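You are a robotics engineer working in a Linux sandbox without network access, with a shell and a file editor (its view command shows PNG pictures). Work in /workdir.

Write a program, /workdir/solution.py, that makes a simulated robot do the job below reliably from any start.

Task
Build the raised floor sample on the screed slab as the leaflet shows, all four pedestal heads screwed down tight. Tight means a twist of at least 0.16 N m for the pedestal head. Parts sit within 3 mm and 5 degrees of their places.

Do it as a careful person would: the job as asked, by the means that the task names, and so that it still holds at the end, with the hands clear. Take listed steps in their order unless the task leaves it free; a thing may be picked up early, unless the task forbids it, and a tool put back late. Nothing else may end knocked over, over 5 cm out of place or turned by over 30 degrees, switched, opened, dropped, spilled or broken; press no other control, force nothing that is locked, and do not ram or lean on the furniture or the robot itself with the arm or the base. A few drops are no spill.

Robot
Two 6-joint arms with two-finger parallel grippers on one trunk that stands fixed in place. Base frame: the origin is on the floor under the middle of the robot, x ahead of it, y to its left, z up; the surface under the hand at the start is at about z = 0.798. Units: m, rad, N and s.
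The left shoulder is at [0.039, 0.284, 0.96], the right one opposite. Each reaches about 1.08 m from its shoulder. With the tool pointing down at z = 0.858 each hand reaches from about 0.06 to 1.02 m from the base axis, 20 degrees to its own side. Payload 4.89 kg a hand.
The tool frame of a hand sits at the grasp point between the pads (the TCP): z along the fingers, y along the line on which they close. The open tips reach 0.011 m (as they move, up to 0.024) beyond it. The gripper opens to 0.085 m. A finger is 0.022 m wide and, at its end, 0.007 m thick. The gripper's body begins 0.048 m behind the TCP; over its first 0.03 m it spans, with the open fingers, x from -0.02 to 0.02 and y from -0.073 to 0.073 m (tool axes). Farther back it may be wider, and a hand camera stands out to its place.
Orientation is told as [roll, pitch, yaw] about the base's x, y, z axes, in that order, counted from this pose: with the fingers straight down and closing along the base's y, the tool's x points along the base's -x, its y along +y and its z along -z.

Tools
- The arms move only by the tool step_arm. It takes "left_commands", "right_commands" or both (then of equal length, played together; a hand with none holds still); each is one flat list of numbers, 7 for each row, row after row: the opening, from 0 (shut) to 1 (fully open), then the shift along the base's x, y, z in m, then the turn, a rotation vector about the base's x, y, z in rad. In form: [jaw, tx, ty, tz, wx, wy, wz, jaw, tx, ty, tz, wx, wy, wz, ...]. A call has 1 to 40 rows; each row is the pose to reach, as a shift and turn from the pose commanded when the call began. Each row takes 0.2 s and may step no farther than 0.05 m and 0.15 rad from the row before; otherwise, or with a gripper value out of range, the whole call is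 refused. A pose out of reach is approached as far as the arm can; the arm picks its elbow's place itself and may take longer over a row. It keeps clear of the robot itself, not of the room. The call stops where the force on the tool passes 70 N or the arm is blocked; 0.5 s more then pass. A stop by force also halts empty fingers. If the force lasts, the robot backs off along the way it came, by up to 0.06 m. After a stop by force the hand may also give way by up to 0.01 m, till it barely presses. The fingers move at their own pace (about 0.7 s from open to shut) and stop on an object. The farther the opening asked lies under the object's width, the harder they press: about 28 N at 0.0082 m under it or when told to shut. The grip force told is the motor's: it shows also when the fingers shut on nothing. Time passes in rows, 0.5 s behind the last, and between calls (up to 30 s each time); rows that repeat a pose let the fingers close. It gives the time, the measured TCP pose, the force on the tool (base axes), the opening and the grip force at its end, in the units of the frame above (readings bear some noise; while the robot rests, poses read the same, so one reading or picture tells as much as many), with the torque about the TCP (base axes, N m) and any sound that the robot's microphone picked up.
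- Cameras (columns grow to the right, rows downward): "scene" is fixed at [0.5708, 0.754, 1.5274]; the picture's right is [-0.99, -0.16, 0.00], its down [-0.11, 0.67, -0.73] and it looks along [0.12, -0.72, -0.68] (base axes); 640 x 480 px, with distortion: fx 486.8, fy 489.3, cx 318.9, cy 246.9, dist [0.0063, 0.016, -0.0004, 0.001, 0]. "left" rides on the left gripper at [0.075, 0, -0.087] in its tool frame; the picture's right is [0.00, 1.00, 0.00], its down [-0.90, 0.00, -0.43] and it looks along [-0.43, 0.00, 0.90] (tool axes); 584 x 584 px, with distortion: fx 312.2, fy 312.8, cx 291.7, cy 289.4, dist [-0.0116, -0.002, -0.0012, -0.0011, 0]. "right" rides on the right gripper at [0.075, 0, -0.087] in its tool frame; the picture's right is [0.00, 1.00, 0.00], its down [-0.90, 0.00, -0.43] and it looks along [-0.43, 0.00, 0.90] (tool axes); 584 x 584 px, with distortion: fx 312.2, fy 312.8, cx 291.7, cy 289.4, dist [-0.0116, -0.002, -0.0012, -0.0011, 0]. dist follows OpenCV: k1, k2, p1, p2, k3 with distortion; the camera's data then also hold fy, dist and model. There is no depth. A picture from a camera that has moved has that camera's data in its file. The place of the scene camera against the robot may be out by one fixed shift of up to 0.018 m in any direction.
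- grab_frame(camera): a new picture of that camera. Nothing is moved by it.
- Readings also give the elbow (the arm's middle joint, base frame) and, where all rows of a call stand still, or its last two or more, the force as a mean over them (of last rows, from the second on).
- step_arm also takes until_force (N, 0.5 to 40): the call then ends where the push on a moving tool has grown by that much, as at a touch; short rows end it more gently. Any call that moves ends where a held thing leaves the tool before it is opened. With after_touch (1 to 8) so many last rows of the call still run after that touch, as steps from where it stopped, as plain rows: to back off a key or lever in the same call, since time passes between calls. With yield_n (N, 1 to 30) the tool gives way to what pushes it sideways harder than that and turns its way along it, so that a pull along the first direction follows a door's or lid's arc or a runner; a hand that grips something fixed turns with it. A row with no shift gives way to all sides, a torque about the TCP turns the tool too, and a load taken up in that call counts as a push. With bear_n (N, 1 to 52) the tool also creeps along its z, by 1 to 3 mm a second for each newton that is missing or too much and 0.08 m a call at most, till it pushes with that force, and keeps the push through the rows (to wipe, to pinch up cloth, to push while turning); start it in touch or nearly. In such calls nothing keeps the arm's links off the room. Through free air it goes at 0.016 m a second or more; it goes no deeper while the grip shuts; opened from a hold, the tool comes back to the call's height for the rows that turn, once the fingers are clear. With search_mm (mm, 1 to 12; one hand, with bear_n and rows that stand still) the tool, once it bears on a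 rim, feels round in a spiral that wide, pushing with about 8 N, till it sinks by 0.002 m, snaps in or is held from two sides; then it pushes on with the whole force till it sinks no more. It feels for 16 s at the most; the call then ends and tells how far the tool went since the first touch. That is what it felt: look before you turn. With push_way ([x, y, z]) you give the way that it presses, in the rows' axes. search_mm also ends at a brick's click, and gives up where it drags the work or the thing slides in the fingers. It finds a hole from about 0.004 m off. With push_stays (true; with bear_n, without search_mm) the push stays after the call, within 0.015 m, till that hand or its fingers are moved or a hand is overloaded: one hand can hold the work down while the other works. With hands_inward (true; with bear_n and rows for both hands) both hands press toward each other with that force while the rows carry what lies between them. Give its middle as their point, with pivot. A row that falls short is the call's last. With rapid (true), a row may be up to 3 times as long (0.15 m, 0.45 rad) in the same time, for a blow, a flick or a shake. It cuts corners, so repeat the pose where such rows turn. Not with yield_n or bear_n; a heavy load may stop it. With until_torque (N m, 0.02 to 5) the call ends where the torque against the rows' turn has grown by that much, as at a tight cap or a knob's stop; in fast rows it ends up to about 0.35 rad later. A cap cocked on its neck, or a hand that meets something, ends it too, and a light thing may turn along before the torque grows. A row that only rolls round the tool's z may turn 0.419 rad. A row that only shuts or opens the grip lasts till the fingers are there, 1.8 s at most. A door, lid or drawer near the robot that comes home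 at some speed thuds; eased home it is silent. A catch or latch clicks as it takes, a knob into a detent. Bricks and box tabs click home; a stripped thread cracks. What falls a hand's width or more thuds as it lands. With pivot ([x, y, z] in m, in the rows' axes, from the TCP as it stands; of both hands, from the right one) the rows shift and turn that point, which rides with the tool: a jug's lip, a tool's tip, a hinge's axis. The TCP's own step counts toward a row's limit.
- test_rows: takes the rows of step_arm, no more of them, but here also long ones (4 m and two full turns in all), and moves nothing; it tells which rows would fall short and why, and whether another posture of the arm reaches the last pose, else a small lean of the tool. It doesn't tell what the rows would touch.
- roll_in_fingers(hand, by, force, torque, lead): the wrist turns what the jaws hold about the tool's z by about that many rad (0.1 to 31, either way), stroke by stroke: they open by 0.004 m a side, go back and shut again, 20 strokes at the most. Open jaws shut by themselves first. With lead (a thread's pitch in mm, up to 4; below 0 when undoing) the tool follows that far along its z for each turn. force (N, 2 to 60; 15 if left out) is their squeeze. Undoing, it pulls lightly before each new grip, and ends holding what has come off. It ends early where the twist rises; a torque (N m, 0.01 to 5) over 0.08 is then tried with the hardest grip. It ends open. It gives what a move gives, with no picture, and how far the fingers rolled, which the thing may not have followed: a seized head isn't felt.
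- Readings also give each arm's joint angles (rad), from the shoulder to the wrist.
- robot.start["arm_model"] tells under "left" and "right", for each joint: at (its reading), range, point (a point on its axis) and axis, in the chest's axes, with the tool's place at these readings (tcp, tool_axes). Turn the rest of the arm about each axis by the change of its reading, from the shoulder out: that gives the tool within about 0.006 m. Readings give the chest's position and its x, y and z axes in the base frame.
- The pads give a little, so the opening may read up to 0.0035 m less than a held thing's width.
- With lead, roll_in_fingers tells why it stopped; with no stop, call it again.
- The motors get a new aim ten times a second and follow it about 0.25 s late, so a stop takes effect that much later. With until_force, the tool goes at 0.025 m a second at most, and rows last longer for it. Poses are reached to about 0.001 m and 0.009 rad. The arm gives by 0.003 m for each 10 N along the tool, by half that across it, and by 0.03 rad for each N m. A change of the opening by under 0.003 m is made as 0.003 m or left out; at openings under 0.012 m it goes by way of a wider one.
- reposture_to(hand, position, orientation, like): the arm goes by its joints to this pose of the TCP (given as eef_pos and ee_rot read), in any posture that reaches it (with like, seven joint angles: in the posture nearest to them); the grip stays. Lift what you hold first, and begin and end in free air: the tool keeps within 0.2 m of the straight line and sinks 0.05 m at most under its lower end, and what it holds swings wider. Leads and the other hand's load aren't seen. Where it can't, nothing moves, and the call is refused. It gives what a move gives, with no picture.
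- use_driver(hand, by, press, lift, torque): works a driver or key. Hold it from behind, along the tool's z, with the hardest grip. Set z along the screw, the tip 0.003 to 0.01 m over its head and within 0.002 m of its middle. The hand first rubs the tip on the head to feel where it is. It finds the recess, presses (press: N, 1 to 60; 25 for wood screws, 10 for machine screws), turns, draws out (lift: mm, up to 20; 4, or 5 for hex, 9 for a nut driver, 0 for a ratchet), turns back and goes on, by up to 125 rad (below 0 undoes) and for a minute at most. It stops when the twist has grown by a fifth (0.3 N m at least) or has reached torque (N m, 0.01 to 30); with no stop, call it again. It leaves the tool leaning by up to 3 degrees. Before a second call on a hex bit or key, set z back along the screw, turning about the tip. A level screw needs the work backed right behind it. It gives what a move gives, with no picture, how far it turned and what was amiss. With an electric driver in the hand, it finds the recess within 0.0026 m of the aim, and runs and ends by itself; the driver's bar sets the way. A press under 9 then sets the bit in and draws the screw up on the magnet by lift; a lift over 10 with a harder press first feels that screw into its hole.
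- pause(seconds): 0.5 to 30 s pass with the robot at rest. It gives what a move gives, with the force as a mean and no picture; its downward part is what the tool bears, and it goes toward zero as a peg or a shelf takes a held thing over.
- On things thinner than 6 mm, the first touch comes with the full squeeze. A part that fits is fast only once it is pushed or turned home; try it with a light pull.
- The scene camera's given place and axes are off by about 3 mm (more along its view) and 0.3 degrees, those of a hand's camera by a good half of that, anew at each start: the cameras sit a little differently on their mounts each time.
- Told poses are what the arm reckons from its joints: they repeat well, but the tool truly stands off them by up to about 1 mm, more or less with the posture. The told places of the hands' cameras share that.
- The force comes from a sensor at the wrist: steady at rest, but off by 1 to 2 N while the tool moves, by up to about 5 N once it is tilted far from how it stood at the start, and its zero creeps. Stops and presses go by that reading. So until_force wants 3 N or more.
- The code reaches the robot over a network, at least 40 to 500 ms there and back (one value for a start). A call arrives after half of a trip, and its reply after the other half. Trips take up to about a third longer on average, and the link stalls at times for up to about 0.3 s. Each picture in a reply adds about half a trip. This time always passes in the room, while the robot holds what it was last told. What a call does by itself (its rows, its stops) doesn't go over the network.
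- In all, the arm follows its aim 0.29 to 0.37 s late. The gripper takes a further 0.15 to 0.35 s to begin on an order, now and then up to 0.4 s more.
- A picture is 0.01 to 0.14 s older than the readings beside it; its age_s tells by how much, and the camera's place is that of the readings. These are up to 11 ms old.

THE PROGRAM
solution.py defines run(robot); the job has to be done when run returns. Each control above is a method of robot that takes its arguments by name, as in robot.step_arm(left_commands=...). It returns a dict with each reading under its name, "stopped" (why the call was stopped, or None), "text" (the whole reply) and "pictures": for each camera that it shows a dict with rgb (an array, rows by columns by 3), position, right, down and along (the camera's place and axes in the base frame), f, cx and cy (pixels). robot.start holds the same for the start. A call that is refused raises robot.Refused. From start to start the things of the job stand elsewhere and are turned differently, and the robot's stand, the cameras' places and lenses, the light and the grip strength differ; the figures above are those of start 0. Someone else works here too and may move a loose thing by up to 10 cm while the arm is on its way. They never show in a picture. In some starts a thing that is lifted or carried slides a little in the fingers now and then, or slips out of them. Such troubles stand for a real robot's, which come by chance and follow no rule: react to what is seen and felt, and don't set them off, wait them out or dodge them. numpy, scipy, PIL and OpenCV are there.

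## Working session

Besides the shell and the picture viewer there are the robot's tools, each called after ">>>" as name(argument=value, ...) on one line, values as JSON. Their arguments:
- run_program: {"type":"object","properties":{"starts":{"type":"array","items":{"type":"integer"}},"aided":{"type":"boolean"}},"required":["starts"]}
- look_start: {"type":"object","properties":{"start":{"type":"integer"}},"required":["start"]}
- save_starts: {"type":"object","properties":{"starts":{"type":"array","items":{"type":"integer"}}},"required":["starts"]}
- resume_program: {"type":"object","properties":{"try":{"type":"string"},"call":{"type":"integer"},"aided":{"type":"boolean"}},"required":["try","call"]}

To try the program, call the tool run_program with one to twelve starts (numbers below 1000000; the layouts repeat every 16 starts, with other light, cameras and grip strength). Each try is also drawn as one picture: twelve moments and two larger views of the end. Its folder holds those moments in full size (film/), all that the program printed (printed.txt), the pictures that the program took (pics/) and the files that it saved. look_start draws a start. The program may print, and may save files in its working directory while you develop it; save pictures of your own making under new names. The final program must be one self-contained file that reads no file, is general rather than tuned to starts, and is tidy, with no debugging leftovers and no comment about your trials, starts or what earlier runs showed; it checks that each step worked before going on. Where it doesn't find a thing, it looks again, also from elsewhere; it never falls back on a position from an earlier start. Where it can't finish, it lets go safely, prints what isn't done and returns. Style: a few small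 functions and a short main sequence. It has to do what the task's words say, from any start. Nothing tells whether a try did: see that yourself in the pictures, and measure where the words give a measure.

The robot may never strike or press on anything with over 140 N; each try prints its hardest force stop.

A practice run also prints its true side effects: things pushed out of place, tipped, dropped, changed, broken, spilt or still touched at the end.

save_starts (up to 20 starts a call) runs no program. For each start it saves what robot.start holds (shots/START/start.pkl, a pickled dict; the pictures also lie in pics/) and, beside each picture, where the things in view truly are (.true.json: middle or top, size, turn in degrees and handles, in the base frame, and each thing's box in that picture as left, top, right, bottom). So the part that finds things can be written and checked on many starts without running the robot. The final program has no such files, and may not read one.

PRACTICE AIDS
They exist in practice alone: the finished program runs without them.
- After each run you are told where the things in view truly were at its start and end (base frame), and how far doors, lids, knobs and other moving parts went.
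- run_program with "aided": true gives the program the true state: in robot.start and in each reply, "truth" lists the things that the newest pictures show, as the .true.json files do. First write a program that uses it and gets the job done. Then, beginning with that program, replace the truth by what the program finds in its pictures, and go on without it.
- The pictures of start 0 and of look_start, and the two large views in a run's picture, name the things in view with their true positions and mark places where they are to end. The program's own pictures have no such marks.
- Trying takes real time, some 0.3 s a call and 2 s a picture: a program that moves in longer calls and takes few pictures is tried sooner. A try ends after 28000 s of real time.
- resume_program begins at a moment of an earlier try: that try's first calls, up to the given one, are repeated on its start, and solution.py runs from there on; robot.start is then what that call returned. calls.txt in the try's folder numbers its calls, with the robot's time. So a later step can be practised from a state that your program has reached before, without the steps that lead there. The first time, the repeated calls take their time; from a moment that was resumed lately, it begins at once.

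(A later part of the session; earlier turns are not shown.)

```bash
cd /workdir; cat src/00_head.py src/10_geometry.py src/15_shapes.py src/20_vision.py
```

```text
"""Builds the raised floor sample: heads, pads, battens, then floorboards.

Every part is known by its shape. The hand cameras find the parts and measure them by fitting
those shapes to the edges in their pictures, also while a part is held. A part that can't go
to its place as it lies is first put down again on free table, in a better pose.
"""
from collections import Counter, namedtuple
from contextlib import contextmanager
from functools import cached_property, lru_cache
from itertools import combinations, product

import cv2
import numpy as np
from scipy.spatial.transform import Rotation

TABLE_Z = 0.798
MAT_THICKNESS = 0.009
SLAB_THICKNESS = 0.0205
OPEN, EMPTY = 0.085, 0.003                  # the widest opening; under the other, nothing is held
CAMERA = np.array([0.075, 0.0, -0.087])     # in the tool frame
CLOSE = 0.25                                # how near the camera must be to measure a part well
TIGHT = 0.25                                # N m, with a margin over the 0.16 asked for
THREAD_PITCH = 3.0                          # mm
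THREAD_LENGTH = 0.009
DETOUR = 4.0                                # the cost of putting a part down on the way


class Snag(Exception):
    """A step didn't go as planned."""


@contextmanager
def tolerating_snags():
    try:
        yield
    except Snag as snag:
        print("Snag:", snag)


# ---------------------------------------------------------------- geometry

X, Y, Z = np.eye(3)
DOWN = np.diag([-1.0, 1.0, -1.0, 1.0])      # the tool with its fingers straight down
inv, norm = np.linalg.inv, np.linalg.norm


def both(*values):
    return sorted({sign * v for v in values for sign in (1, -1)})


def shift(*v):
    T = np.eye(4)
    T[:3, 3] = np.ravel(v)
    return T


def turn(vector):
    T = np.eye(4)
    T[:3, :3] = cv2.Rodrigues(np.asarray(vector, float))[0]
    return T


def place(T, points):
    return np.asarray(points) @ T[:3, :3].T + T[:3, 3]


def rotvec(T):
    return Rotation.from_matrix(T[:3, :3]).as_rotvec()


def swing(a, b):
    """The least turn that takes the unit vector a to b."""
    axis = np.cross(a, b)
    return turn(axis / max(norm(axis), 1e-12) * np.arctan2(norm(axis), a @ b))


def heading(v):
    return np.arctan2(v[1], v[0])


def angle(a, b):
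    return np.arccos(np.clip(a @ b, -1, 1))


def apart(A, B):
    """How far two poses differ; a turn counts as the way of a point 0.1 m off its axis."""
    return norm(A[:3, 3] - B[:3, 3]) + 0.1 * norm(rotvec(A @ inv(B)))


# ---------------------------------------------------------------- shapes

def box(x, y, z):
    """A block between these limits (mm); a single number stands for minus to plus."""
    lo, hi = np.array([(-v, v) if np.isscalar(v) else sorted(v) for v in (x, y, z)]).T / 1000
    return "box", (lo + hi) / 2, (hi - lo) / 2


def rod(radius, z0, z1, x=0, y=0, form="rod"):
    """An upright cylinder (mm)."""
    return form, np.array([x, y, (z0 + z1) / 2]) / 1000, np.array([radius, radius, (z1 - z0) / 2]) / 1000


def hole(radius, z0, z1, x=0):
    return rod(radius, z0, z1, x, form="hole")


def edges(solid, spacing):
    """Points along the edges of a block or cylinder, and the edges' directions."""
    form, centre, half = solid
    if form == "box":
        for axis, a, b in product(range(3), (-1, 1), (-1, 1)):
            n = int(2 * half[axis] / spacing) + 1
            corner = np.c_[(np.arange(n) + 0.5) / n * 2 - 1, np.full(n, a), np.full(n, b)]
            yield centre + np.roll(corner, axis, 1) * half, np.tile(np.eye(3)[axis], (n, 1))
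    else:
        a = np.linspace(0, 2 * np.pi, int(10 + 6 * half[0] / spacing), endpoint=False)
        for end in (-1, 1):
            yield centre + np.c_[np.cos(a), np.sin(a), 0 * a + end] * half, np.c_[-np.sin(a), np.cos(a), 0 * a]


def surface(solid, spacing):
    """Points all over a block or cylinder."""
    form, centre, half = solid
    grid = np.stack(np.meshgrid(*(np.linspace(-1, 1, int(2 * h / spacing) + 2) for h in half)), -1).reshape(-1, 3)
    grid = grid[np.abs(grid).max(1) == 1]
    if form == "rod":
        grid[:, :2] *= (np.abs(grid[:, :2]).max(1) / (norm(grid[:, :2], axis=1) + 1e-9))[:, None]
    return centre + grid * half


class Shape:
    """A body of blocks and cylinders."""

    def __init__(self, solids, spacing):
        self.solids, self.spacing = solids, spacing
        full = [s for s in solids if s[0] != "hole"]
        self.round = np.array([s[0] == "rod" for s in full])
        self.centres, self.halves = (np.array([s[k] for s in full]) for k in (1, 2))
        lo, hi = (self.centres - self.halves).min(0), (self.centres + self.halves).max(0)
        self.middle, self.radius, self.height = (lo + hi) / 2, norm(hi - lo) / 2, hi[2]
        self.points, self.tangents = (np.vstack(v) for v in zip(*(e for s in solids for e in edges(s, spacing))))
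        self.core = self.middle + (self.points - self.middle) * 0.6
        self.patches = [surface(s, spacing) for s in full]
        self.skin = np.vstack(self.patches)
        for _, centre, half in (s for s in solids if s[0] == "hole"):
            self.skin = self.skin[norm((self.skin - centre)[:, :2], axis=1) > half[0] + 0.002]

    def joined(self, other, T):
        """This shape with another one set square on it."""
        added = [(form, place(T, centre), np.abs(T[:3, :3]) @ half) for form, centre, half in other.solids]
        return Shape(self.solids + added, self.spacing)

    def outline(self, eye):
        """Points and directions of the edges that show from there."""
        points, tangents = [self.points], [self.tangents]
        for centre, half in zip(self.centres[self.round], self.halves[self.round]):
            sight = eye - centre
            n = int(half[2] / 0.0015) + 1
            along = ((np.arange(n) + 0.5) / n * 2 - 1)[:, None] * Z
            for side in (-1, 1):
                a = heading(sight) + side * np.arccos(min(1, half[0] / (norm(sight[:2]) + 1e-9)))
                points.append(centre + (along + [np.cos(a), np.sin(a), 0]) * half)
                tangents.append(np.tile(Z, (n, 1)))
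        points, tangents = np.vstack(points), np.vstack(tangents)
        shows = ~self.hides(points, eye, -0.0001)
        return points[shows], tangents[shows]

    def hides(self, points, eye, margin):
        """Which points lie behind the body, grown by a margin."""
        start, half = points[:, None] - self.centres, self.halves + margin
        way = (eye - points)[:, None] + 1e-9
        a, b = (-half - start) / way, (half - start) / way
        enter, leave = np.minimum(a, b).max(2), np.maximum(a, b).min(2)
        s, w = start[..., :2], way[..., :2]
        ww, sw = (w * w).sum(2), (s * w).sum(2)
        root = np.sqrt(np.maximum(sw * sw - ww * ((s * s).sum(2) - half[:, 0] ** 2), 0))
        enter = np.where(self.round, np.maximum(enter, (-sw - root) / ww), enter)
        leave = np.where(self.round, np.minimum(leave, (-sw + root) / ww), leave)
        return (np.minimum(leave, 1) > np.maximum(enter, 0)).any(1)

    def distance(self, points):
        d = np.abs(points[:, None] - self.centres)
        d[:, self.round, 0], d[:, self.round, 1] = norm(d[:, self.round, :2], axis=2), 0
        d -= self.halves
        return (norm(np.maximum(d, 0), axis=2) + np.minimum(d.max(2), 0)).min(1)


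STUDS = [(x, y) for x in (63, -63) for y in (75, -75)]      # mm from the slab's middle
PEGS = [84, 42, 0, -42, -84]                                # mm along a batten
SHAPES = {
    "slab": Shape([box(106, 112, (0, 20.5))]
                  + [rod(r, z0, z1, x, y) for x, y in STUDS
                     for r, z0, z1 in ((30, 20.5, 25), (15, 25, 37.5), (8.8, 37.5, 49.5))], 0.006),
    "head": Shape([rod(15.3, 0, 13), rod(21.4, 13, 25.7), rod(3.9, 25.7, 53), hole(10, 0, 13)], 0.003),
    "pad": Shape([rod(19, 0, 12), hole(4.6, 0, 12)], 0.003),
    "batten": Shape([box(103, 13, (0, 24))] + [rod(3.9, 24, 38, x) for x in PEGS]
                    + [hole(4.6, 0, 24, x) for x in (-63, 63)], 0.005),
    "board": Shape([box(105, 19.5, (0, 15))] + [hole(4.6, 0, 15, x) for x in (-75, 75)], 0.005),
    "mat": Shape([box(190, 380, (-1000 * MAT_THICKNESS, 0))], 0.02),
    "ground": Shape([box(190, 380, (-100, 0)), box(900, 900, (-100, -1000 * MAT_THICKNESS))], 0.3),
    # what the hands keep off, from the mat's middle: the leaflet's easel, the tools and the table's ends
    "surrounds": Shape([box((220 + 20 * k, 700), 290, (-9, 25 + 40 * k)) for k in range(7)]
                       + [box((340, 700), 900, (-9, 100)), box((-700, -410), 900, (-9, 20)),
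                          box(700, (-540, -900), (-9, 65)), box(700, (620, 900), (-9, 20))], 0.1),
}
UNSEEN = ("ground", "surrounds")                            # shapes that stand for no edges in pictures

# width: across the fingers; hub: the height at which it is held; bite: how far the finger tips pass the hub;
# pin: how far it slides on; slack: how far over its seat it may be let go; holes: along its x axis;
# least: the support in pictures that shows it is there
Spec = namedtuple("Spec", "width hub bite pin slack holes least")
PARTS = {
    "batten": Spec(0.026, 0.016, 0.012, 0.016, 0.008, (-0.063, 0.063), 0.35),
    "board": Spec(0.039, 0.012, 0.0105, 0.015, 0.012, (-0.075, 0.075), 0.42),
    "pad": Spec(0.038, 0.006, 0.0045, 0.028, 0.015, (0,), 0.38),
    "head": Spec(0.044, 0.0195, 0.010, 0.003, 0.002, (0,), 0.32),
}

ROUND = ("head", "pad")

# thin places to hold by: for a head in a tight spot, and for a batten that lies on its side
HEAD_PIN = PARTS["head"]._replace(width=0.008, hub=0.042, bite=0.007)
BATTEN_PEG = PARTS["batten"]._replace(width=0.008, hub=0.038, bite=0.005)

# the range of red over blue, and the least brightness
TINTS = {"head": (0, 1.4, 0.33), "pad": (1.9, np.inf, 0)}

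# the leaflet: each part and its seat on the slab, in order
STEPS = ([("head", shift(x / 1000, y / 1000, 0.038)) for x, y in STUDS]
         + [("pad", shift(x / 1000, y / 1000, 0.064)) for x, y in STUDS]
         + [("batten", shift(0, y, 0.076)) for y in (0.075, -0.075)]
         + [("board", shift(x / 1000, 0, 0.1) @ turn(np.pi / 2 * Z)) for x in PEGS])


def tip_reach(opening):
    """How far the finger tips stand beyond the TCP."""
    return np.sqrt(0.0575 ** 2 - (opening / 2 - 0.0055) ** 2) - 0.033


@lru_cache(None)
def gripper(opening_mm):
    """The gripper in its tool frame."""
    y, tip = opening_mm / 2, 1000 * tip_reach(opening_mm / 1000)
    finger = [(11, (y, y + 7.5), (tip - 14, tip)),
              (11, (y, y + 14), (tip - 38, tip - 14)),
              (14, (y + 2, y + 22), (tip - 50, tip - 32)),
              (20, (y - 3, y + 31), (tip - 62, tip - 44)),
              (20, (min(y - 3, 14), max(y + 31, 68)), (-105, tip - 62))]
    return Shape([box(x, (s * y0, s * y1), z) for x, (y0, y1), z in finger for s in (-1, 1)]
                 + [box(20, 30, (-105, -48)), rod(42, -190, -72)], 0.007)


# the camera on its strut and the block across from it, with some room to spare
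FITTINGS = Shape([box((35, 103), 20, (-128, -76)), box((-63, -35), 22, (-124, -70))], 0.007)


class Thing:
    """A shape at a pose in the base frame."""

    def __init__(self, kind, pose, shape=None):
        self.kind, self.pose, self.shape = kind, pose, shape or SHAPES[kind]
        self.merit = 0.0        # how well the pictures bore it out
        self.sharp = None       # the arm that has just measured it from close by

    @property
    def middle(self):
        return place(self.pose, self.shape.middle)

    @property
    def axis(self):
        return self.pose[:3, 2]

    @property
    def skin(self):
        return place(self.pose, self.shape.skin)

    def moved(self, T):
        return Thing(self.kind, T @ self.pose, self.shape)

    def distance(self, points):
        return self.shape.distance(place(inv(self.pose), np.atleast_2d(points)))

    def hides(self, points, eye, margin=0.0015):
        T = inv(self.pose)
        return self.shape.hides(place(T, points), place(T, eye), margin)

    def nears(self, other):
        return other is not self and other.distance(self.middle)[0] < self.shape.radius + 0.005

    def overlaps(self, other):
        return self.nears(other) and (other.distance(place(self.pose, self.shape.core)) < -0.002).mean() > 0.08

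    def lies_on(self, other):
        return other is not self and other.hides(self.skin, self.middle - 10 * Z, -0.003).any()


def gap(points, things):
    """How near these points come to any of the things."""
    return min((thing.distance(points).min() for thing in things), default=np.inf)


# ---------------------------------------------------------------- measuring in pictures

def sample(image, uv):
    uv = np.asarray(uv, np.float32)
    flat = uv.reshape(-1, uv.shape[-2], 2)
    out = cv2.remap(image, flat, None, cv2.INTER_LINEAR, borderMode=cv2.BORDER_REPLICATE)
    return out.reshape(uv.shape[:-1] + image.shape[2:])


def blur(image, sigma):
    return cv2.GaussianBlur(image, (0, 0), sigma)


def camera_pose(picture):
    T = shift(picture["position"])
    T[:3, :3] = Rotation.from_matrix(np.column_stack([picture[k] for k in ("right", "down", "along")])).as_matrix()
    return T


class View:
    """A picture of a hand camera, freed of its distortion."""

    def __init__(self, picture, arm):
        self.arm, self.told = arm, camera_pose(picture)
        self.hand = Thing("hand", self.told @ inv(arm.lens), gripper(round(1000 * arm.width)))
        K = np.array([[picture["f"], 0, picture["cx"]], [0, picture["fy"], picture["cy"]], [0, 0, 1]])
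        self.focal, self.centre = np.diag(K)[:2], K[:2, 2]
        self.size = np.array(picture["rgb"].shape[1::-1])
        grid = cv2.initUndistortRectifyMap(K, np.array(picture["dist"], float), None, K,
                                           tuple(map(int, self.size)), cv2.CV_32FC1)
        self.image = blur(cv2.remap(picture["rgb"].astype(np.float32), *grid, cv2.INTER_CUBIC,
                                    borderMode=cv2.BORDER_REPLICATE), 0.8)
        gx, gy = (cv2.Sobel(self.image, -1, *d, scale=1 / 8) for d in ((1, 0), (0, 1)))
        xx, yy, xy = ((a * b).sum(2) for a, b in ((gx, gx), (gy, gy), (gx, gy)))
        floor = max(3.0, 2.2 * np.sqrt(np.median(xx + yy)))
        # the direction of the edge at each pixel, as the doubled angle, with a strength up to 1
        self.grain = np.dstack([xx - yy, 2 * xy]) / (xx + yy + floor ** 2)[..., None]
        self.soft_grain, self.floor = blur(self.grain, 1.2), floor

    @property
    def pose(self):
        return self.told @ self.arm.mount

    @cached_property
    def plan(self):
        return Plan(self)

    @property
    def eye(self):
        return self.pose[:3, 3]

    def project(self, points):
        c = place(inv(self.pose), points)
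        return c[..., :2] / np.maximum(c[..., 2:], 1e-3) * self.focal + self.centre

    def inside(self, uv):
        return ((uv > 4) & (uv < self.size - 5)).all(-1)

    def sees(self, points, others=()):
        shows = self.inside(self.project(points))
        for thing in (self.hand, *others):
            if shows.any():
                shows[shows] = ~thing.hides(points[shows], self.eye)
        return shows

    def at_height(self, point, z):
        """Where the line of sight through a point meets a level."""
        return self.eye + (point - self.eye) * (z - self.eye[2]) / (point[2] - self.eye[2])

    def trace(self, points, tangents):
        """The pixels of edge points, and the edges' normals in the picture."""
        uv = self.project(points)
        t = self.project(points + 1e-4 * tangents) - uv
        return uv, t[:, ::-1] * [-1, 1] / (norm(t, axis=1, keepdims=True) + 1e-12)

    def outline(self, thing, others=()):
        """The edges of a thing that show here, in the thing's own frame."""
        if not self.inside(self.project(place(thing.pose, thing.shape.points[::5]))).any():
            return np.zeros((0, 3)), np.zeros((0, 3))
        points, tangents = thing.shape.outline(place(inv(thing.pose), self.eye))
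        sight = (self.eye - thing.middle) / norm(self.eye - thing.middle)
        near = [o for o in others if o is not thing and o.kind not in UNSEEN
                and norm(np.cross(o.middle - thing.middle, sight)) < o.shape.radius + thing.shape.radius]
        shows = self.sees(place(thing.pose, points), near)
        return points[shows], tangents[shows]

    def shows(self, thing, others):
        """Whether most of a thing would show here, and not too far aside."""
        whole = len(thing.shape.outline(place(inv(thing.pose), self.eye))[0])
        return (norm(self.eye - thing.middle) < max(1.7 * (self.eye - thing.middle)[2], CLOSE)
                and len(self.outline(thing, others)[0]) > 0.55 * whole)

    def tinted(self, thing, others):
        """Whether the picture has a part's colour where the part would show."""
        low, high, least = TINTS.get(thing.kind, (0, np.inf, 0))
        points = thing.middle + 0.85 * (thing.skin - thing.middle)
        points = points[self.sees(points, others)]
        if not len(points):
            return False
        colour = sample(self.image, self.project(points))
        red, _, blue = colour.T + 10
        bright = colour.mean(1) >= least * np.percentile(self.image[::8, ::8].mean(2), 80)
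        return (bright & (red > low * blue) & (red < high * blue)).mean() > 0.7

    def unexplained(self, things):
        """The picture's edges, without those of these things."""
        known = np.zeros(self.size[::-1], np.uint8)
        for thing in (t for t in things if t.kind not in UNSEEN):
            u, v = self.project(place(thing.pose, self.outline(thing, things)[0])).round().astype(int).T
            known[v, u] = 1
        return self.soft_grain * (cv2.dilate(known, np.ones((7, 7))) == 0)[..., None]

    def match(self, pose, outline, reach):
        """For each edge point: its place, its pull on the picture, and the way to the edge seen."""
        points = place(pose, outline[0])
        uv, normal = self.trace(points, outline[1] @ pose[:3, :3].T)
        steps = np.arange(-reach - 1, reach + 1.1, 0.5)
        line, side = uv[:, None] + steps[:, None] * normal[:, None], normal[:, None, ::-1] * [-1, 1]
        colour = sum(sample(self.image, line + k * side) for k in (-1, 0, 1)) / 3
        slope = norm(colour[:, 2:] - colour[:, :-2], axis=2)
        before, here, after = slope[:, :-2], slope[:, 1:-1], slope[:, 2:]
        steps = steps[2:-2]
        merit = np.sqrt(here) * (here >= before) * (here >= after) * np.exp(-(steps / reach) ** 2)
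        i, k = np.arange(len(uv)), merit.argmax(1)
        before, here, after = before[i, k], here[i, k], after[i, k]
        miss = steps[k] + 0.25 * (before - after) / np.minimum(before - 2 * here + after, -1e-6)
        weight = (merit[i, k] > 0) * here ** 2 / (here ** 2 + 4 * self.floor ** 2)
        pull = np.column_stack([((self.project(points + 1e-4 * e) - uv) * normal).sum(1) for e in (X, Y, Z)]) / 1e-4
        miss = np.clip(miss, -reach, reach)
        return points, pull, miss, weight / (1 + (miss / (0.2 * reach + 0.15)) ** 2)

    def agreement(self, pose, outline, grain):
        """How well the picture shows these edges (up to 1), in the direction where it does so least."""
        uv, normal = self.trace(place(pose, outline[0]), outline[1] @ pose[:3, :3].T)
        marks = (sample(grain, uv) * doubled(normal)).sum(1)
        ways = np.arange(6) * np.pi / 6
        share = (normal @ [np.cos(ways), np.sin(ways)]) ** 4 + 0.03
        return (marks @ share / share.sum(0)).min()


def doubled(normal):
    x, y = normal.T
    return np.c_[x * x - y * y, 2 * x * y]


def support(thing, views, others=()):
    """How well the pictures bear a thing out, up to 1."""
    marks = [(v.agreement(thing.pose, o, v.grain), len(o[0]))
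             for v in views for o in [v.outline(thing, others)] if len(o[0])]
    return sum(mark * count for mark, count in marks) / (sum(count for _, count in marks) + 1)


def contacts(thing, others):
    """Like View.match, for the points where a thing should touch what it lies on."""
    near = [o for o in others if o.kind != "surrounds" and thing.nears(o)]

    def gaps_at(points):
        return np.min([o.distance(points) for o in near] + [np.ones(len(points))], axis=0)

    gaps = gaps_at(thing.skin)
    touch = gaps < max(gaps.min(), 0) + 0.0007
    points, gaps = thing.skin[touch], gaps[touch]
    pull = np.column_stack([gaps_at(points + 1e-4 * e) - gaps for e in (X, Y, Z)]) / 1e-4
    return points, pull, -gaps, (gaps < 0.012) / 0.0001 ** 2 / len(gaps)


FREE = (0.01, 0.01, 0.01, 0.3, 0.3, 0.3)
NEARBY = (0.005, 0.005, 0.005, 0.1, 0.1, 0.1)
LEVEL = (0.01, 0.01, 0.0005, 1e-5, 1e-5, 0.02)
IN_FINGERS = (0.01, 0.001, 0.01, 0.03, 0.3, 0.02)


def fit(thing, views, others=(), reaches=(6, 4, 3, 2, 2), trust=FREE, axes=np.eye(3), lying=False):
    """Moves a thing till its edges lie on those in the pictures, and gives its support.

    trust says how far it may be off, in shifts along and turns about the axes."""
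    frame = np.kron(np.eye(2), axes)
    stiffness, moved = frame @ np.diag(np.array(trust, float) ** -2) @ frame.T, np.zeros(6)
    for round_, reach in enumerate(reaches):
        if round_ % 3 == 0:
            outlines = [(v, o) for v in views for o in [v.outline(thing, others)] if len(o[0])]
        if not outlines:
            return 0.0
        terms = [v.match(thing.pose, o, reach) for v, o in outlines] + ([contacts(thing, others)] if lying else [])
        points, pull, miss, weight = (np.concatenate(c) for c in zip(*terms))
        J = np.c_[pull, np.cross(points - thing.middle, pull)]
        step = np.linalg.solve(J.T * weight @ J + stiffness, J.T * weight @ miss - stiffness @ moved)
        moved += step
        thing.pose = shift(thing.middle + step[:3]) @ turn(step[3:]) @ shift(-thing.middle) @ thing.pose
    return support(thing, views, others)


def calibrate(slab, views, arms):
    """Finds how the cameras truly sit on the hands, from many views of the slab."""
    stiffness = np.diag(np.array([1, 1, 1e-6, 1e-6, 1e-6, 1] + ([0.0004] * 3 + [0.0008] * 3) * len(arms)) ** -2)
    moved = np.zeros(len(stiffness))
    for reach in (8, 6, 5, 4, 3, 3, 2, 2, 2):
        H, g = stiffness.copy(), -stiffness @ moved
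        for view in views:
            outline = view.outline(slab)
            if len(outline[0]):
                points, pull, miss, weight = view.match(slab.pose, outline, reach)
                J, k, R = np.zeros((len(miss), len(moved))), 6 + 6 * arms.index(view.arm), view.pose[:3, :3]
                J[:, :6] = np.c_[pull, np.cross(points - slab.middle, pull)]
                J[:, k:k + 6] = -np.c_[pull @ R, np.cross(points - view.eye, pull) @ R]
                H, g = H + J.T * weight @ J, g + J.T * weight @ miss
        step = np.linalg.solve(H, g)
        moved += step
        slab.pose = shift(slab.middle + step[:3]) @ turn(step[3:6]) @ shift(-slab.middle) @ slab.pose
        for arm, s in zip(arms, step[6:].reshape(-1, 6)):
            arm.mount = arm.mount @ shift(s[:3]) @ turn(s[3:])
```

```bash
cd /workdir; cat src/25_find.py
```

```text
# ---------------------------------------------------------------- finding things

class Plan:
    """A picture redrawn as a map of the table, with the spots that hint at parts."""

    CELL, HEIGHT = 0.0015, TABLE_Z + 0.025

    def __init__(self, view):
        self.view = view
        centre = view.at_height(place(view.pose, [0, -0.2, 1]), self.HEIGHT)
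        steps = np.arange(-0.36, 0.36, self.CELL)
        self.points = centre + steps[:, None, None] * X + steps[:, None] * Y
        coarse = self.points[2::4, 2::4]
        clear = view.sees(coarse.reshape(-1, 3)).reshape(coarse.shape[:2])
        clear &= norm(coarse - view.eye, axis=2) < 1.7 * (view.eye[2] - self.HEIGHT)
        self.clear = cv2.resize(cv2.erode(clear.astype(np.uint8), np.ones((3, 3))), (len(steps),) * 2,
                                interpolation=cv2.INTER_NEAREST) > 0
        self.colour = np.log(np.maximum(sample(view.image, view.project(self.points)), 0) + 10)
        self.light = self.colour.mean(2)

    def smooth(self, image, sigma):
        return blur(image, sigma / self.CELL)

    def peaks(self, merit, least, apart, most):
        size = int(apart / self.CELL) * 2 + 1
        merit = (merit * self.clear).astype(np.float32)
        top = (merit >= cv2.dilate(merit, np.ones((size, size)))) & (merit > least)
        return self.points[top][np.argsort(-merit[top])[:most]]

    def dark_spots(self, sigma, least, most):
        image = self.smooth(self.light, sigma)
        xx, yy, xy = (cv2.Sobel(image, -1, *d, scale=0.25) for d in ((2, 0), (0, 2), (1, 1)))
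        return self.peaks(lesser_root(xx, yy, xy) * (sigma / self.CELL) ** 2, least, 2 * sigma, most)

    def red_spots(self):
        r, g, b = self.colour.transpose(2, 0, 1)
        return self.peaks(self.smooth(r - 2 * g + b, 0.008), 0.35, 0.02, 10)

    def grey_spots(self):
        """Grey places with edges in all directions."""
        r, g, b = self.colour.transpose(2, 0, 1)
        grey = np.exp(-(np.maximum(r - b - np.percentile((r - b)[self.clear], 2), 0) / 0.3) ** 2).astype(np.float32)
        gx, gy = (cv2.Sobel(self.light, -1, *d, scale=1 / 8) for d in ((1, 0), (0, 1)))
        weight = self.clear / (gx * gx + gy * gy + 0.03 ** 2)
        corner = lesser_root(*(self.smooth(m * weight, 0.012) for m in (gx * gx, gy * gy, gx * gy)))
        return self.peaks(np.sqrt(np.maximum(corner, 0)) * self.smooth(grey, 0.007), 0.08, 0.015, 20)


def lesser_root(xx, yy, xy):
    return (xx + yy) / 2 - np.hypot((xx - yy) / 2, xy)


def pairs(plan, spots, apart, anywhere):
    """Poses whose x axis runs through two spots which lie that far apart: level and low ones, or any."""
    slopes, top = (both(0, 0.12, 0.25, 0.45, 0.7), 0.17) if anywhere else ([0], 0.065)
    for (a, b), slope in product(combinations(spots - plan.view.eye, 2), slopes):
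        rise = b * apart * np.sin(slope) / b[2]
        p, q = np.array([(b - a) @ rise, rise @ rise - apart ** 2]) / ((b - a) @ (b - a))
        scale = np.sqrt(p * p - min(q, 0)) - p
        middle = plan.view.eye + (scale * (a + b) + rise) / 2
        if q < 0 and abs(rise[2]) / 2 - 0.015 < middle[2] - TABLE_Z < top:
            yield shift(middle) @ turn(heading(scale * (b - a) + rise) * Z) @ turn(-slope * Y)


def slab_guesses(plan):
    for T in pairs(plan, plan.dark_spots(0.02, 0.12, 8), 0.15, False):
        foot = T[:3, 3] - 0.028 * Z
        T = shift(plan.view.at_height(foot, TABLE_Z + MAT_THICKNESS) - T[:3, 3]) @ T
        for side in (-1, 1):
            pose = T @ shift(0, side * 0.063, 0) @ turn(np.pi / 2 * Z)
            yield pose if pose[0, 0] > 0 else pose @ turn(np.pi * Z)


def bar_guesses(kind, plan, anywhere):
    """Poses of a board or batten with two of its holes or pegs on dark spots."""
    if kind == "board":
        apart, anchors = 0.15, [shift(0, 0, -0.015)]
    else:
        rolls = both(0, np.pi / 2 * anywhere)
        apart, anchors = 0.126, [shift(0, 0, -0.024)] + [turn(roll * X) @ shift(x, 0, -0.033)
                                                         for roll in rolls for x in both(0.021)]
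    return [T @ anchor for T in pairs(plan, plan.dark_spots(0.003, 0.05, 50), apart, anywhere) for anchor in anchors]


def round_guess(view, kind, spot, slope):
    """The pose of a round part near a spot, at this slope, that best matches the edges in a picture."""
    shape, best = SHAPES[kind], (-1, None)
    pixel = norm(spot - view.eye) / view.focal[0]
    slide = np.array(list(product(np.arange(-0.014, 0.0141, 0.002) / pixel, repeat=2)))
    for way in np.linspace(0, 2 * np.pi, 24 if slope else 1, endpoint=False):
        T = shift(spot) @ turn(way * Z) @ turn(slope * Y) @ shift(0, 0, -PARTS[kind].hub)
        points, tangents = shape.outline(place(inv(T), view.eye))
        uv, normal = view.trace(place(T, points[::2]), tangents[::2] @ T[:3, :3].T)
        marks = (sample(view.soft_grain, uv + slide[:, None]) * doubled(normal)).sum(2).mean(1)
        if marks.max() > best[0]:
            u, v = (view.project(spot) + slide[marks.argmax()] - view.centre) / view.focal
            best = marks.max(), shift(view.at_height(place(view.pose, [u, v, 1]), spot[2]) - spot) @ T
    return best[1]


def round_guesses(kind, plan, others, anywhere):
    """Poses of a pad or head at each spot of its colour, at the levels where something would bear it."""
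    spots, slopes, height = ((plan.red_spots(), (0, 0.4, np.pi / 2), 0.013) if kind == "pad"
                             else (plan.grey_spots(), (0, 1.1, np.pi / 2, 2.15), 0.029))
    for spot, level in product(spots, (0.02, 0.04, 0.065) if anywhere else (0, SLAB_THICKNESS)):
        spot = plan.view.at_height(spot, TABLE_Z + height + level)
        if gap(spot, others) > 0.002 and gap(spot, bearers(others, anywhere)) < height + 0.008:
            yield from (round_guess(plan.view, kind, spot, slope) for slope in slopes)


def bearers(things, anywhere):
    return [t for t in things if t.kind in ("ground", "slab") or anywhere and t.kind in PARTS]


def laid(thing, view, under, sink):
    """A thing slid along the line of sight, from a little lower down, till it lies on what is under it."""
    for _ in range(4):
        if abs(sink) < 0.025:
            thing = thing.moved(shift(view.at_height(thing.middle, thing.middle[2] - sink) - thing.middle))
        sink = gap(thing.skin, under)
    return thing


def shortlist(kind, view, others, anywhere):
    """The guesses that best match those edges in a picture which the others don't account for."""
    poses = (slab_guesses(view.plan) if kind == "slab" else
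             round_guesses(kind, view.plan, others, anywhere) if kind in ROUND else
             bar_guesses(kind, view.plan, anywhere))
    grain, ranked = view.unexplained(others), []
    for thing in (Thing(kind, pose) for pose in poses):
        outline = view.outline(thing)
        if len(outline[0]) > 40:
            thing.merit = view.agreement(thing.pose, outline, grain)
            ranked += [thing] * bool(thing.merit > 0.05)
    for thing in sorted(ranked, key=lambda t: -t.merit)[:16]:
        high, low = (laid(thing, view, bearers(others, anywhere), sink) for sink in (0, MAT_THICKNESS))
        yield from [high] + [low] * bool(others and apart(high.pose, low.pose) > 0.003) + [thing] * anywhere


def find(kind, views, others, seeds=(), wanted=0):
    """The things of a kind that the pictures show besides the others, the clearest first.

    If fewer than wanted lie about in the usual ways, they are also sought tilted and on top of things."""
    found, least = [], PARTS[kind].least if kind in PARTS else 0.35

    def weigh(thing, view):
        thing.merit = fit(thing, views, others, lying=True)
        rivals = [t for t in found if thing.overlaps(t) or norm(thing.middle - t.middle) < 0.02]
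        if (all(merit < thing.merit for merit in [least] + [t.merit for t in rivals]) and view.tinted(thing, others)
                and (not others or gap(thing.skin, others) < 0.006)):
            found[:] = [t for t in found if t not in rivals] + [thing]

    for seed in seeds:
        weigh(Thing(kind, seed.pose), views[0])
    for anywhere, view in product((False, True), views):
        if anywhere and len(found) >= wanted:
            break
        known = others + [t for t in found if t.merit > 1.7 * least]
        for thing in shortlist(kind, view, known, anywhere):
            if (not any(map(thing.overlaps, known))
                    and fit(thing, [view], others, (5, 3, 2), NEARBY, lying=True) > least - 0.1):
                weigh(thing, view)
    return sorted(found, key=lambda t: -t.merit)


def find_held(part, view, others):
    """Measures a part in the fingers, where it may have slid or turned; gives its support."""
    tool, least = view.hand.pose[:3, :3], PARTS[part.kind].least
    squash = np.diag([1, min((view.arm.width + 0.001) / PARTS["pad"].width, 1) if part.kind == "pad" else 1, 1, 1])

    def measure(slide, reaches):
        thing = Thing(part.kind, slide @ part.pose @ squash)
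        return fit(thing, [view], others, reaches, IN_FINGERS, tool), thing.pose @ inv(squash)

    steady = measure(np.eye(4), (3, 2, 2, 2))
    trials = [(steady[0] + 0.06, steady[1]), measure(np.eye(4), (8, 6, 4, 3, 2, 2))]
    if max(merit for merit, _ in trials) < least + 0.25:
        grip = place(view.hand.pose, 0.015 * Z)
        for x, z, a in product((0, -0.008, 0.008), (0, 0.006, 0.012), (0, -0.15, 0.15, -0.35, 0.35)):
            slide = shift(grip + x * tool[:, 0] - z * Z) @ turn(a * tool[:, 1]) @ shift(-grip)
            merit, pose = measure(slide, (14, 10, 8, 6, 4, 3, 2))
            trials.append((merit - 0.03, pose))
    merit, pose = max(trials, key=lambda t: t[0])
    if merit > least - 0.1:
        part.pose = pose
    return merit


def find_seated(kind, pose, views, others):
    """The part that the pictures show on the pins at this pose, or higher up on them, if there is one."""
    trust = (0.0002, 0.0002, 0.005, 0.0003, 0.0003 if kind in ROUND else 0.03, 0.002)
    trials = [Thing(kind, shift(height * Z) @ pose) for height in (0, 0.005, 0.01)]
    for thing in trials:
        thing.merit = fit(thing, views, others, trust=trust, axes=pose[:3, :3])
    best = max(trials, key=lambda t: t.merit + 0.04 * (t is trials[0]))
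    return best if best.merit > PARTS[kind].least and views[-1].tinted(best, []) else None
```

```bash
cd /workdir; cat src/30_arm.py src/35_plan.py
```

```text
# ---------------------------------------------------------------- the arms

BALL = np.array([0.06 * np.array([np.sin(b) * np.cos(a), np.sin(b) * np.sin(a), -np.cos(b)])
                 for b in (0, 0.4, 0.8, 1.2, 1.6) for a in np.linspace(0, 2 * np.pi, 1 + int(12 * b), endpoint=False)])


def above(T, height):
    """A tool pose drawn back as nearly upward as the pads can slide."""
    way = Z - T[2, 1] * T[:3, 1]
    return shift(height * way / way[2]) @ T


class Arm:
    """One arm: its readings, its reach and its moves."""

    def __init__(self, robot, side):
        self.robot, self.side = robot, side
        model = robot.start["arm_model"][side]
        point, axis = np.array(model["point"]), np.array(model["axis"])
        self.base = point[0] + robot.start["chest position"]
        self.offset = (point[6] - point[0]) @ axis[1]
        self.span = sum(norm(np.cross(point[b] - point[a], axis[1])) for a, b in ((1, 3), (3, 4)))
        self.link = abs((point[6] - point[5]) @ axis[5])
        self.hand = abs((model["tcp"] - point[5]) @ axis[6])
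        self.read(robot.start)
        self.jaw = self.width
        self.lens = inv(self.pose) @ camera_pose(robot.start["pictures"][side])
        self.mount = np.eye(4)              # the camera's true pose in its told one
        self.home = shift(0.42, 0.52 * np.sign(self.base[1]), 1.1) @ DOWN
        self.misses = []                    # tool poses that didn't work

    def read(self, reply):
        get = lambda name: reply[f"{self.side}_{name}"]
        R = np.eye(4)
        R[:3, :3] = Rotation.from_euler("xyz", get("ee_rot")).as_matrix()
        self.pose = shift(get("eef_pos")) @ R @ DOWN
        self.width = get("gripper_width")
        return reply

    def call(self, control, **arguments):
        try:
            return self.read(control(**arguments))
        except self.robot.Refused as refusal:
            raise Snag(f"the robot refused a move ({refusal})")

    def snap(self):
        view = View(self.robot.grab_frame(camera=self.side)["pictures"][self.side], self)
        self.pose = view.hand.pose
        return view

    def posture(self, T):
        """A tool pose as shoulder pan, wrist reach and height, and wrist pitch, tilt and roll."""
        w = T[:3, 3] - self.hand * T[:3, 2] - self.base
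        pan = heading(w) - np.arcsin(np.clip(self.offset / norm(w[:2]), -1, 1))
        R = (turn(-pan * Z) @ T @ DOWN)[:3, :3]
        pitch, tilt, roll = np.arctan2(R[0, 2], R[2, 2]), -np.arcsin(R[1, 2]), np.arctan2(R[1, 0], R[1, 1])
        out = w[0] * np.cos(pan) + w[1] * np.sin(pan) - self.link * np.cos(pitch)
        return np.array([pan, out, w[2] + self.link * np.sin(pitch), pitch, tilt, roll])

    def wrist(self, posture):
        pan, out, up, pitch = posture[:4]
        return shift(self.base) @ turn(pan * Z) @ shift(out, self.offset, up) @ turn(pitch * Y)

    def tool(self, posture):
        tilt, roll = posture[4:]
        return (self.wrist(posture) @ shift(self.link * X) @ turn(tilt * X) @ turn(roll * Z)
                @ shift(-self.hand * Z) @ DOWN)

    def spare(self, T):
        """How much reach is left at this pose; below zero it can't be taken."""
        _, out, up, pitch, tilt, roll = self.posture(T)
        if abs(roll) > 2.9 or abs(tilt) > 1.25 or not -1.2 < pitch < 0.9 or out < 0.2:
            return -1.0
        return self.span - 0.003 - np.hypot(out, up)

    def body(self, T, opening):
        """Points all over the hand, the wrist and the forearm at this pose."""
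        wrist = self.wrist(self.posture(T))
        joints = np.array([place(T, -0.19 * Z), place(T, -self.hand * Z), wrist[:3, 3], place(wrist, -self.offset * Y)])
        joints = np.vstack([joints, 0.6 * joints[-1] + 0.4 * self.base])
        balls = np.vstack([np.linspace(a, b, 4) for a, b in zip(joints, joints[1:])])
        return np.vstack([place(T, gripper(round(1000 * opening)).skin), place(T, FITTINGS.skin),
                          (balls[:, None] + BALL).reshape(-1, 3)])

    def line(self, start, goal, step):
        """The rows of a straight move."""
        d, w = goal[:3, 3] - start[:3, 3], rotvec(goal @ inv(start))
        n = int(max(norm(d) / step, norm(w) / 0.12)) + 1
        return [shift(start[:3, 3] + d * k) @ turn(w * k) @ shift(-start[:3, 3]) @ start
                for k in np.arange(1, n + 1) / n]

    def arc(self, start, goal, step=1.0):
        """The rows of a move that stays within the arm's reach and the wrist's range."""
        a, b = self.posture(start), self.posture(goal)
        n = 1
        while True:
            rows = [start] + [self.tool(a + (b - a) * k) for k in np.arange(1, n + 1) / n]
            if all(norm(q[:3, 3] - p[:3, 3]) < 0.046 * step and norm(rotvec(q @ inv(p))) < 0.14 * step
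                   for p, q in zip(rows, rows[1:])):
                return rows[1:]
            n += 1 + n // 8

    def play(self, rows, **options):
        """Goes through these tool poses; tells whether the move was stopped."""
        origin = self.pose
        while rows:
            turns = [rotvec(T @ inv(origin)) for T in rows[:40]]
            n = next((k for k, w in enumerate(turns) if norm(w) > 2.9), len(turns))
            flat = [float(v) for T, w in zip(rows[:n], turns)
                    for v in (np.clip(self.jaw / OPEN, 0, 1), *(T[:3, 3] - origin[:3, 3]), *w)]
            if self.call(self.robot.step_arm, **{f"{self.side}_commands": flat}, **options)["stopped"]:
                return True
            origin, rows = rows[n - 1], rows[n:]
        return False

    def feel(self, near, goal):
        """Goes to a pose by way of one near it, slowly at the end, and stops at a touch."""
        self.play(self.arc(self.pose, near, 0.4) + [near] + self.line(near, goal, 0.003) + [goal], until_force=5)

    def press(self, force, **options):
        self.play([self.pose] * 6, bear_n=force, push_way=[0, 0, -1], **options)

    def grip(self, opening):
        self.jaw = opening
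        self.play([self.pose] * 2)

    def raised(self, T, height):
        """This pose lifted to a height, and drawn in as far as the reach demands."""
        posture = self.posture(shift(max(height - T[2, 3], 0) * Z) @ T)
        posture[1] = min(posture[1], np.sqrt((self.span - 0.01) ** 2 - posture[2] ** 2))
        return self.tool(posture)

    def hover(self, T):
        """Where the hand waits over a grip."""
        return self.raised(above(T, 0.06), 0)

    def travel(self, goal, clear, pace):
        """Goes up till the way is clear, across, and down to a pose."""
        for height in np.arange(min(self.pose[2, 3], goal[2, 3]), 1.2, 0.02):
            up, over = self.raised(self.pose, height), self.raised(goal, height)
            if all(map(clear, [up] + self.arc(up, over, 0.4))):
                break
        stops = [self.pose, up, over, goal]
        self.play([T for a, b in zip(stops, stops[1:]) if apart(a, b) > 0.0005 for T in self.arc(a, b, pace) + [b]])

    def viewpoint(self, target, distance, yaw=0.0, lean=0.0):
        """A pose from which the camera looks down on a point, leaning and turning as the reach demands."""
        away = heading(target - self.base)
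        for spin, pitch in product((yaw, 0), sorted(np.arange(-0.7, 1.0, 0.05), key=lambda p: abs(p - lean))):
            T = (shift(target) @ turn(away * Z) @ turn(-pitch * Y) @ turn(spin * Z) @ DOWN
                 @ shift(0.14 * distance, 0, -distance) @ shift(-CAMERA))
            if self.spare(T) > 0.01:
                return T
        return self.raised(self.pose, 1.05)


# ---------------------------------------------------------------- choosing grips

class Relief:
    """How high things stand on the table, as maps on which they are widened more and more."""

    CORNER, SIZE = np.array([0.0, -0.9]), np.array([1400, 1800])      # a cell is 1 mm
    CRAMP = (np.inf, 2.5, 1.0, 0.3, 0.0)

    def __init__(self, things):
        heights = np.full(self.SIZE, TABLE_Z, np.float32)
        patches = [(place(t.pose, p), 0.002 * (t.kind != "mat")) for t in things if t.kind != "ground"
                   for p in t.shape.patches]
        for top, points in sorted(((p[:, 2].max() + extra, p) for p, extra in patches), key=lambda e: e[0]):
            cv2.fillConvexPoly(heights, cv2.convexHull(np.ascontiguousarray(self.cells(points)[:, ::-1])), top)
        self.maps = []
        for widen in (2, 2, 3, 4):
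            heights = cv2.dilate(heights, cv2.getStructuringElement(cv2.MORPH_ELLIPSE, (2 * widen + 1,) * 2))
            self.maps.append(heights)

    def cells(self, points):
        return np.clip(np.rint((points[:, :2] - self.CORNER) * 1000), 0, self.SIZE - 1).astype(np.int32)

    def height(self, points, level=0):
        return self.maps[level][tuple(self.cells(points).T)]

    def cramp(self, points):
        """The cost of how closely these points pass things; infinite where they meet one."""
        cells = tuple(self.cells(points).T)
        return self.CRAMP[sum((points[:, 2] > heights[cells]).all() for heights in self.maps)]

    def rests(self, kind, count=2):
        """Poses in which a part can be put down on free, level ground within reach of both arms."""
        half = np.abs(SHAPES[kind].points[:, :2]).max(0) + 0.05
        area = np.array(list(product(*(np.linspace(-h, h, int(h / 0.004)) for h in half), [0])))
        spots = sorted(product(np.arange(0.36, 0.8, 0.02), np.arange(-0.4, 0.4, 0.02)),
                       key=lambda s: np.hypot(s[0] - 0.54, s[1] / 2))
        poses = []
        for spot, yaw in product(spots, (0,) if kind in ROUND else (np.pi / 2, 0)):
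            T = shift(*spot, 0) @ turn(yaw * Z)
            if len(poses) < count and all(apart(T, P @ shift(-P[2, 3] * Z)) > 0.08 for P in poses):
                heights = self.height(place(T, area))
                if np.ptp(heights) < 0.001 and heights[0] < TABLE_Z + MAT_THICKNESS + 0.002:
                    poses.append(shift(heights[0] * Z) @ T)
        return np.array([P @ spin for P in poses for spin in spins(kind)]).reshape(-1, 4, 4)


@lru_cache(None)
def spins(kind):
    """The turns about its axis that leave a part looking the same."""
    count = 24 if kind in ROUND else 2
    return np.array([turn(2 * np.pi * k / count * Z) for k in range(count)])


Hold = namedtuple("Hold", "cost pose width")        # pose: the tool's, in the part's frame


def make_hold(cost, spec, lean, skew=0.0, along=0.0, floor=-1.0):
    """A way to hold a part that keeps the finger tips at least floor over the part's underside."""
    tip = tip_reach(spec.width)
    corners = np.array(list(product(both(0.011), both(spec.width / 2 + 0.012), [tip])))
    T = shift(along, 0, spec.hub) @ turn(lean * Y) @ turn(skew * X) @ DOWN @ shift((spec.bite - tip) * Z)
    return Hold(cost, shift(max(floor - place(T, corners)[:, 2].min(), 0) * Z) @ T, spec.width)


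@lru_cache(None)
def holds(kind):
    """The ways to hold a part, the best first."""
    spec = PARTS[kind]
    if kind == "head":
        ways = ([make_hold(0, spec, lean) for lean in np.radians(np.arange(-150, 151, 7.5))]
                + [make_hold(2, HEAD_PIN, lean) for lean in np.radians(both(*range(30, 91, 10)))])
    elif kind == "pad":
        ways = [make_hold(min(6 * lean ** 2, 3) + 250 * (floor - 0.0015), spec, lean, floor=floor)
                for lean in both(0, 0.13, 0.26, 0.4, 0.55, 1.0, 1.4) for floor in (0.0015, 0.003, 0.0045)]
    else:
        ways = [make_hold(10 * lean ** 2 + 600 * along ** 2 + 100 * skew ** 2 + 60 * high,
                          spec, lean, skew, along, spec.hub - spec.bite + high)
                for lean in both(0, 0.1, 0.2, 0.35) for along in both(0, 0.02, 0.04)
                for skew, high in [(0, 0.006)] + [(skew, 0) for skew in both(0, 0.08, 0.15, 0.22)]]
    if kind == "batten":
        pegs = [make_hold(3, BATTEN_PEG, lean, floor=0.0255) for lean in np.radians(both(50, 60, 70))]
        ways += [hold._replace(pose=turn(np.pi / 2 * Z) @ hold.pose) for hold in pegs]
    return sorted(ways, key=lambda hold: hold.cost)


Choice = namedtuple("Choice", "cost arm tool opening width part hold", defaults=(np.inf,) + (None,) * 6)


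def cheapest(*choices):
    return min(choices, key=lambda choice: choice.cost)


def best_pose(arm, tools, relief, width, rise, plays=(0.008,), slack=0.0, most_roll=2.9):
    """Of these tool poses, the one that the arm takes most easily and with most room.

    It has to come straight down from rise over the pose, with the fingers open by one of the plays."""
    lean, slant = np.arccos(np.clip(-tools[:, 2, 2], -1, 1)), np.abs(tools[:, 2, 1])
    turned = np.arccos(np.clip(((tools[:, :3, :3] * arm.pose[:3, :3]).sum((1, 2)) - 1) / 2, -1, 1))
    costs = 0.5 * lean ** 2 + 5 * slant ** 2 + 0.1 * turned + 0.15 * (turned > 0.1)
    costs[(lean > 1.4) | (slant > 0.72)] = np.inf
    best = Choice()
    for k in np.argsort(costs):
        if costs[k] >= best.cost:
            break
        T = tools[k]
        spare, roll = min(arm.spare(T), arm.spare(above(T, rise))), abs(arm.posture(T)[5])
        if spare < 0 or roll > most_roll or any(apart(T, miss) < 0.02 for miss in arm.misses):
            continue
        cost = costs[k] + 0.04 * roll + 40 * max(0.015 - spare, 0)
        for narrow, play in enumerate(plays):
            path = [above(T, slack + h) for h in ((0, 0.012, 0.025, 0.04) if slant[k] > 0.03 else (0,))]
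            if cost + narrow < best.cost:
                cramp = max(relief.cramp(arm.body(P, width + play)) for P in path)
                best = cheapest(best, Choice(cost + narrow + cramp, arm, T, width + play, width))
    return best


def squared(part):
    """A round part's pose, spun so that its y axis is level."""
    up = part.pose[2, :3]
    return part.pose @ turn(heading(up) * Z) if part.kind in ROUND else part.pose


def seat_pose(arm, kind, hold, seat, relief):
    """A part goes on only when held from above: otherwise the camera can't tell how it sits in the fingers."""
    spec = PARTS[kind]
    if angle(hold[:3, 2], -Z) > 0.45:
        return Choice()
    return best_pose(arm, seat @ spins(kind) @ hold, relief, spec.width, spec.pin + 0.008, slack=spec.slack)


def rest_pose(arm, kind, hold, rests, relief):
    """How to put a part down upright; a head that can't be stood up is laid on its side, for a further turn."""
    choice = best_pose(arm, rests @ hold, relief, PARTS[kind].width, 0.015, slack=0.003)
    if not choice.arm and kind == "head":
        sides = [shift(0.022 * Z) @ turn(a * Y) @ shift(-PARTS[kind].hub * Z) for a in (-np.pi / 2, np.pi / 2)]
        tools = np.vstack([rests @ side @ hold for side in sides])
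        choice = best_pose(arm, tools, relief, PARTS[kind].width, 0.015, slack=0.003)
        return choice._replace(cost=choice.cost + DETOUR)
    return choice


def best_grip(arms, parts, things, seat=None):
    """The best way to pick up one of these parts, so that it can go on to the seat, or else to a rest."""
    best = Choice()
    for part in parts:
        kind, relief = part.kind, Relief([t for t in things if t is not part])
        rests = relief.rests(kind)
        for arm, hold in product(arms, holds(kind)):
            if hold.cost >= best.cost:
                continue
            width = hold.width + 0.03 * abs(hold.pose[2, 1])
            grip = best_pose(arm, squared(part) @ spins(kind) @ hold.pose, relief, width, 0.015, (0.016, 0.009))
            cost = hold.cost + grip.cost + 0.3 * (apart(arm.pose, arm.home) < 0.02) + 0.6 * (part.sharp is not arm)
            if cost < best.cost:
                onward = np.inf if seat is None else seat_pose(arm, kind, hold.pose, seat, relief).cost
                if onward > DETOUR and cost + DETOUR < best.cost:
                    onward = DETOUR + rest_pose(arm, kind, hold.pose, rests, relief).cost
                best = cheapest(best, grip._replace(cost=cost + onward, width=hold.width, part=part, hold=hold.pose))
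    return best
```

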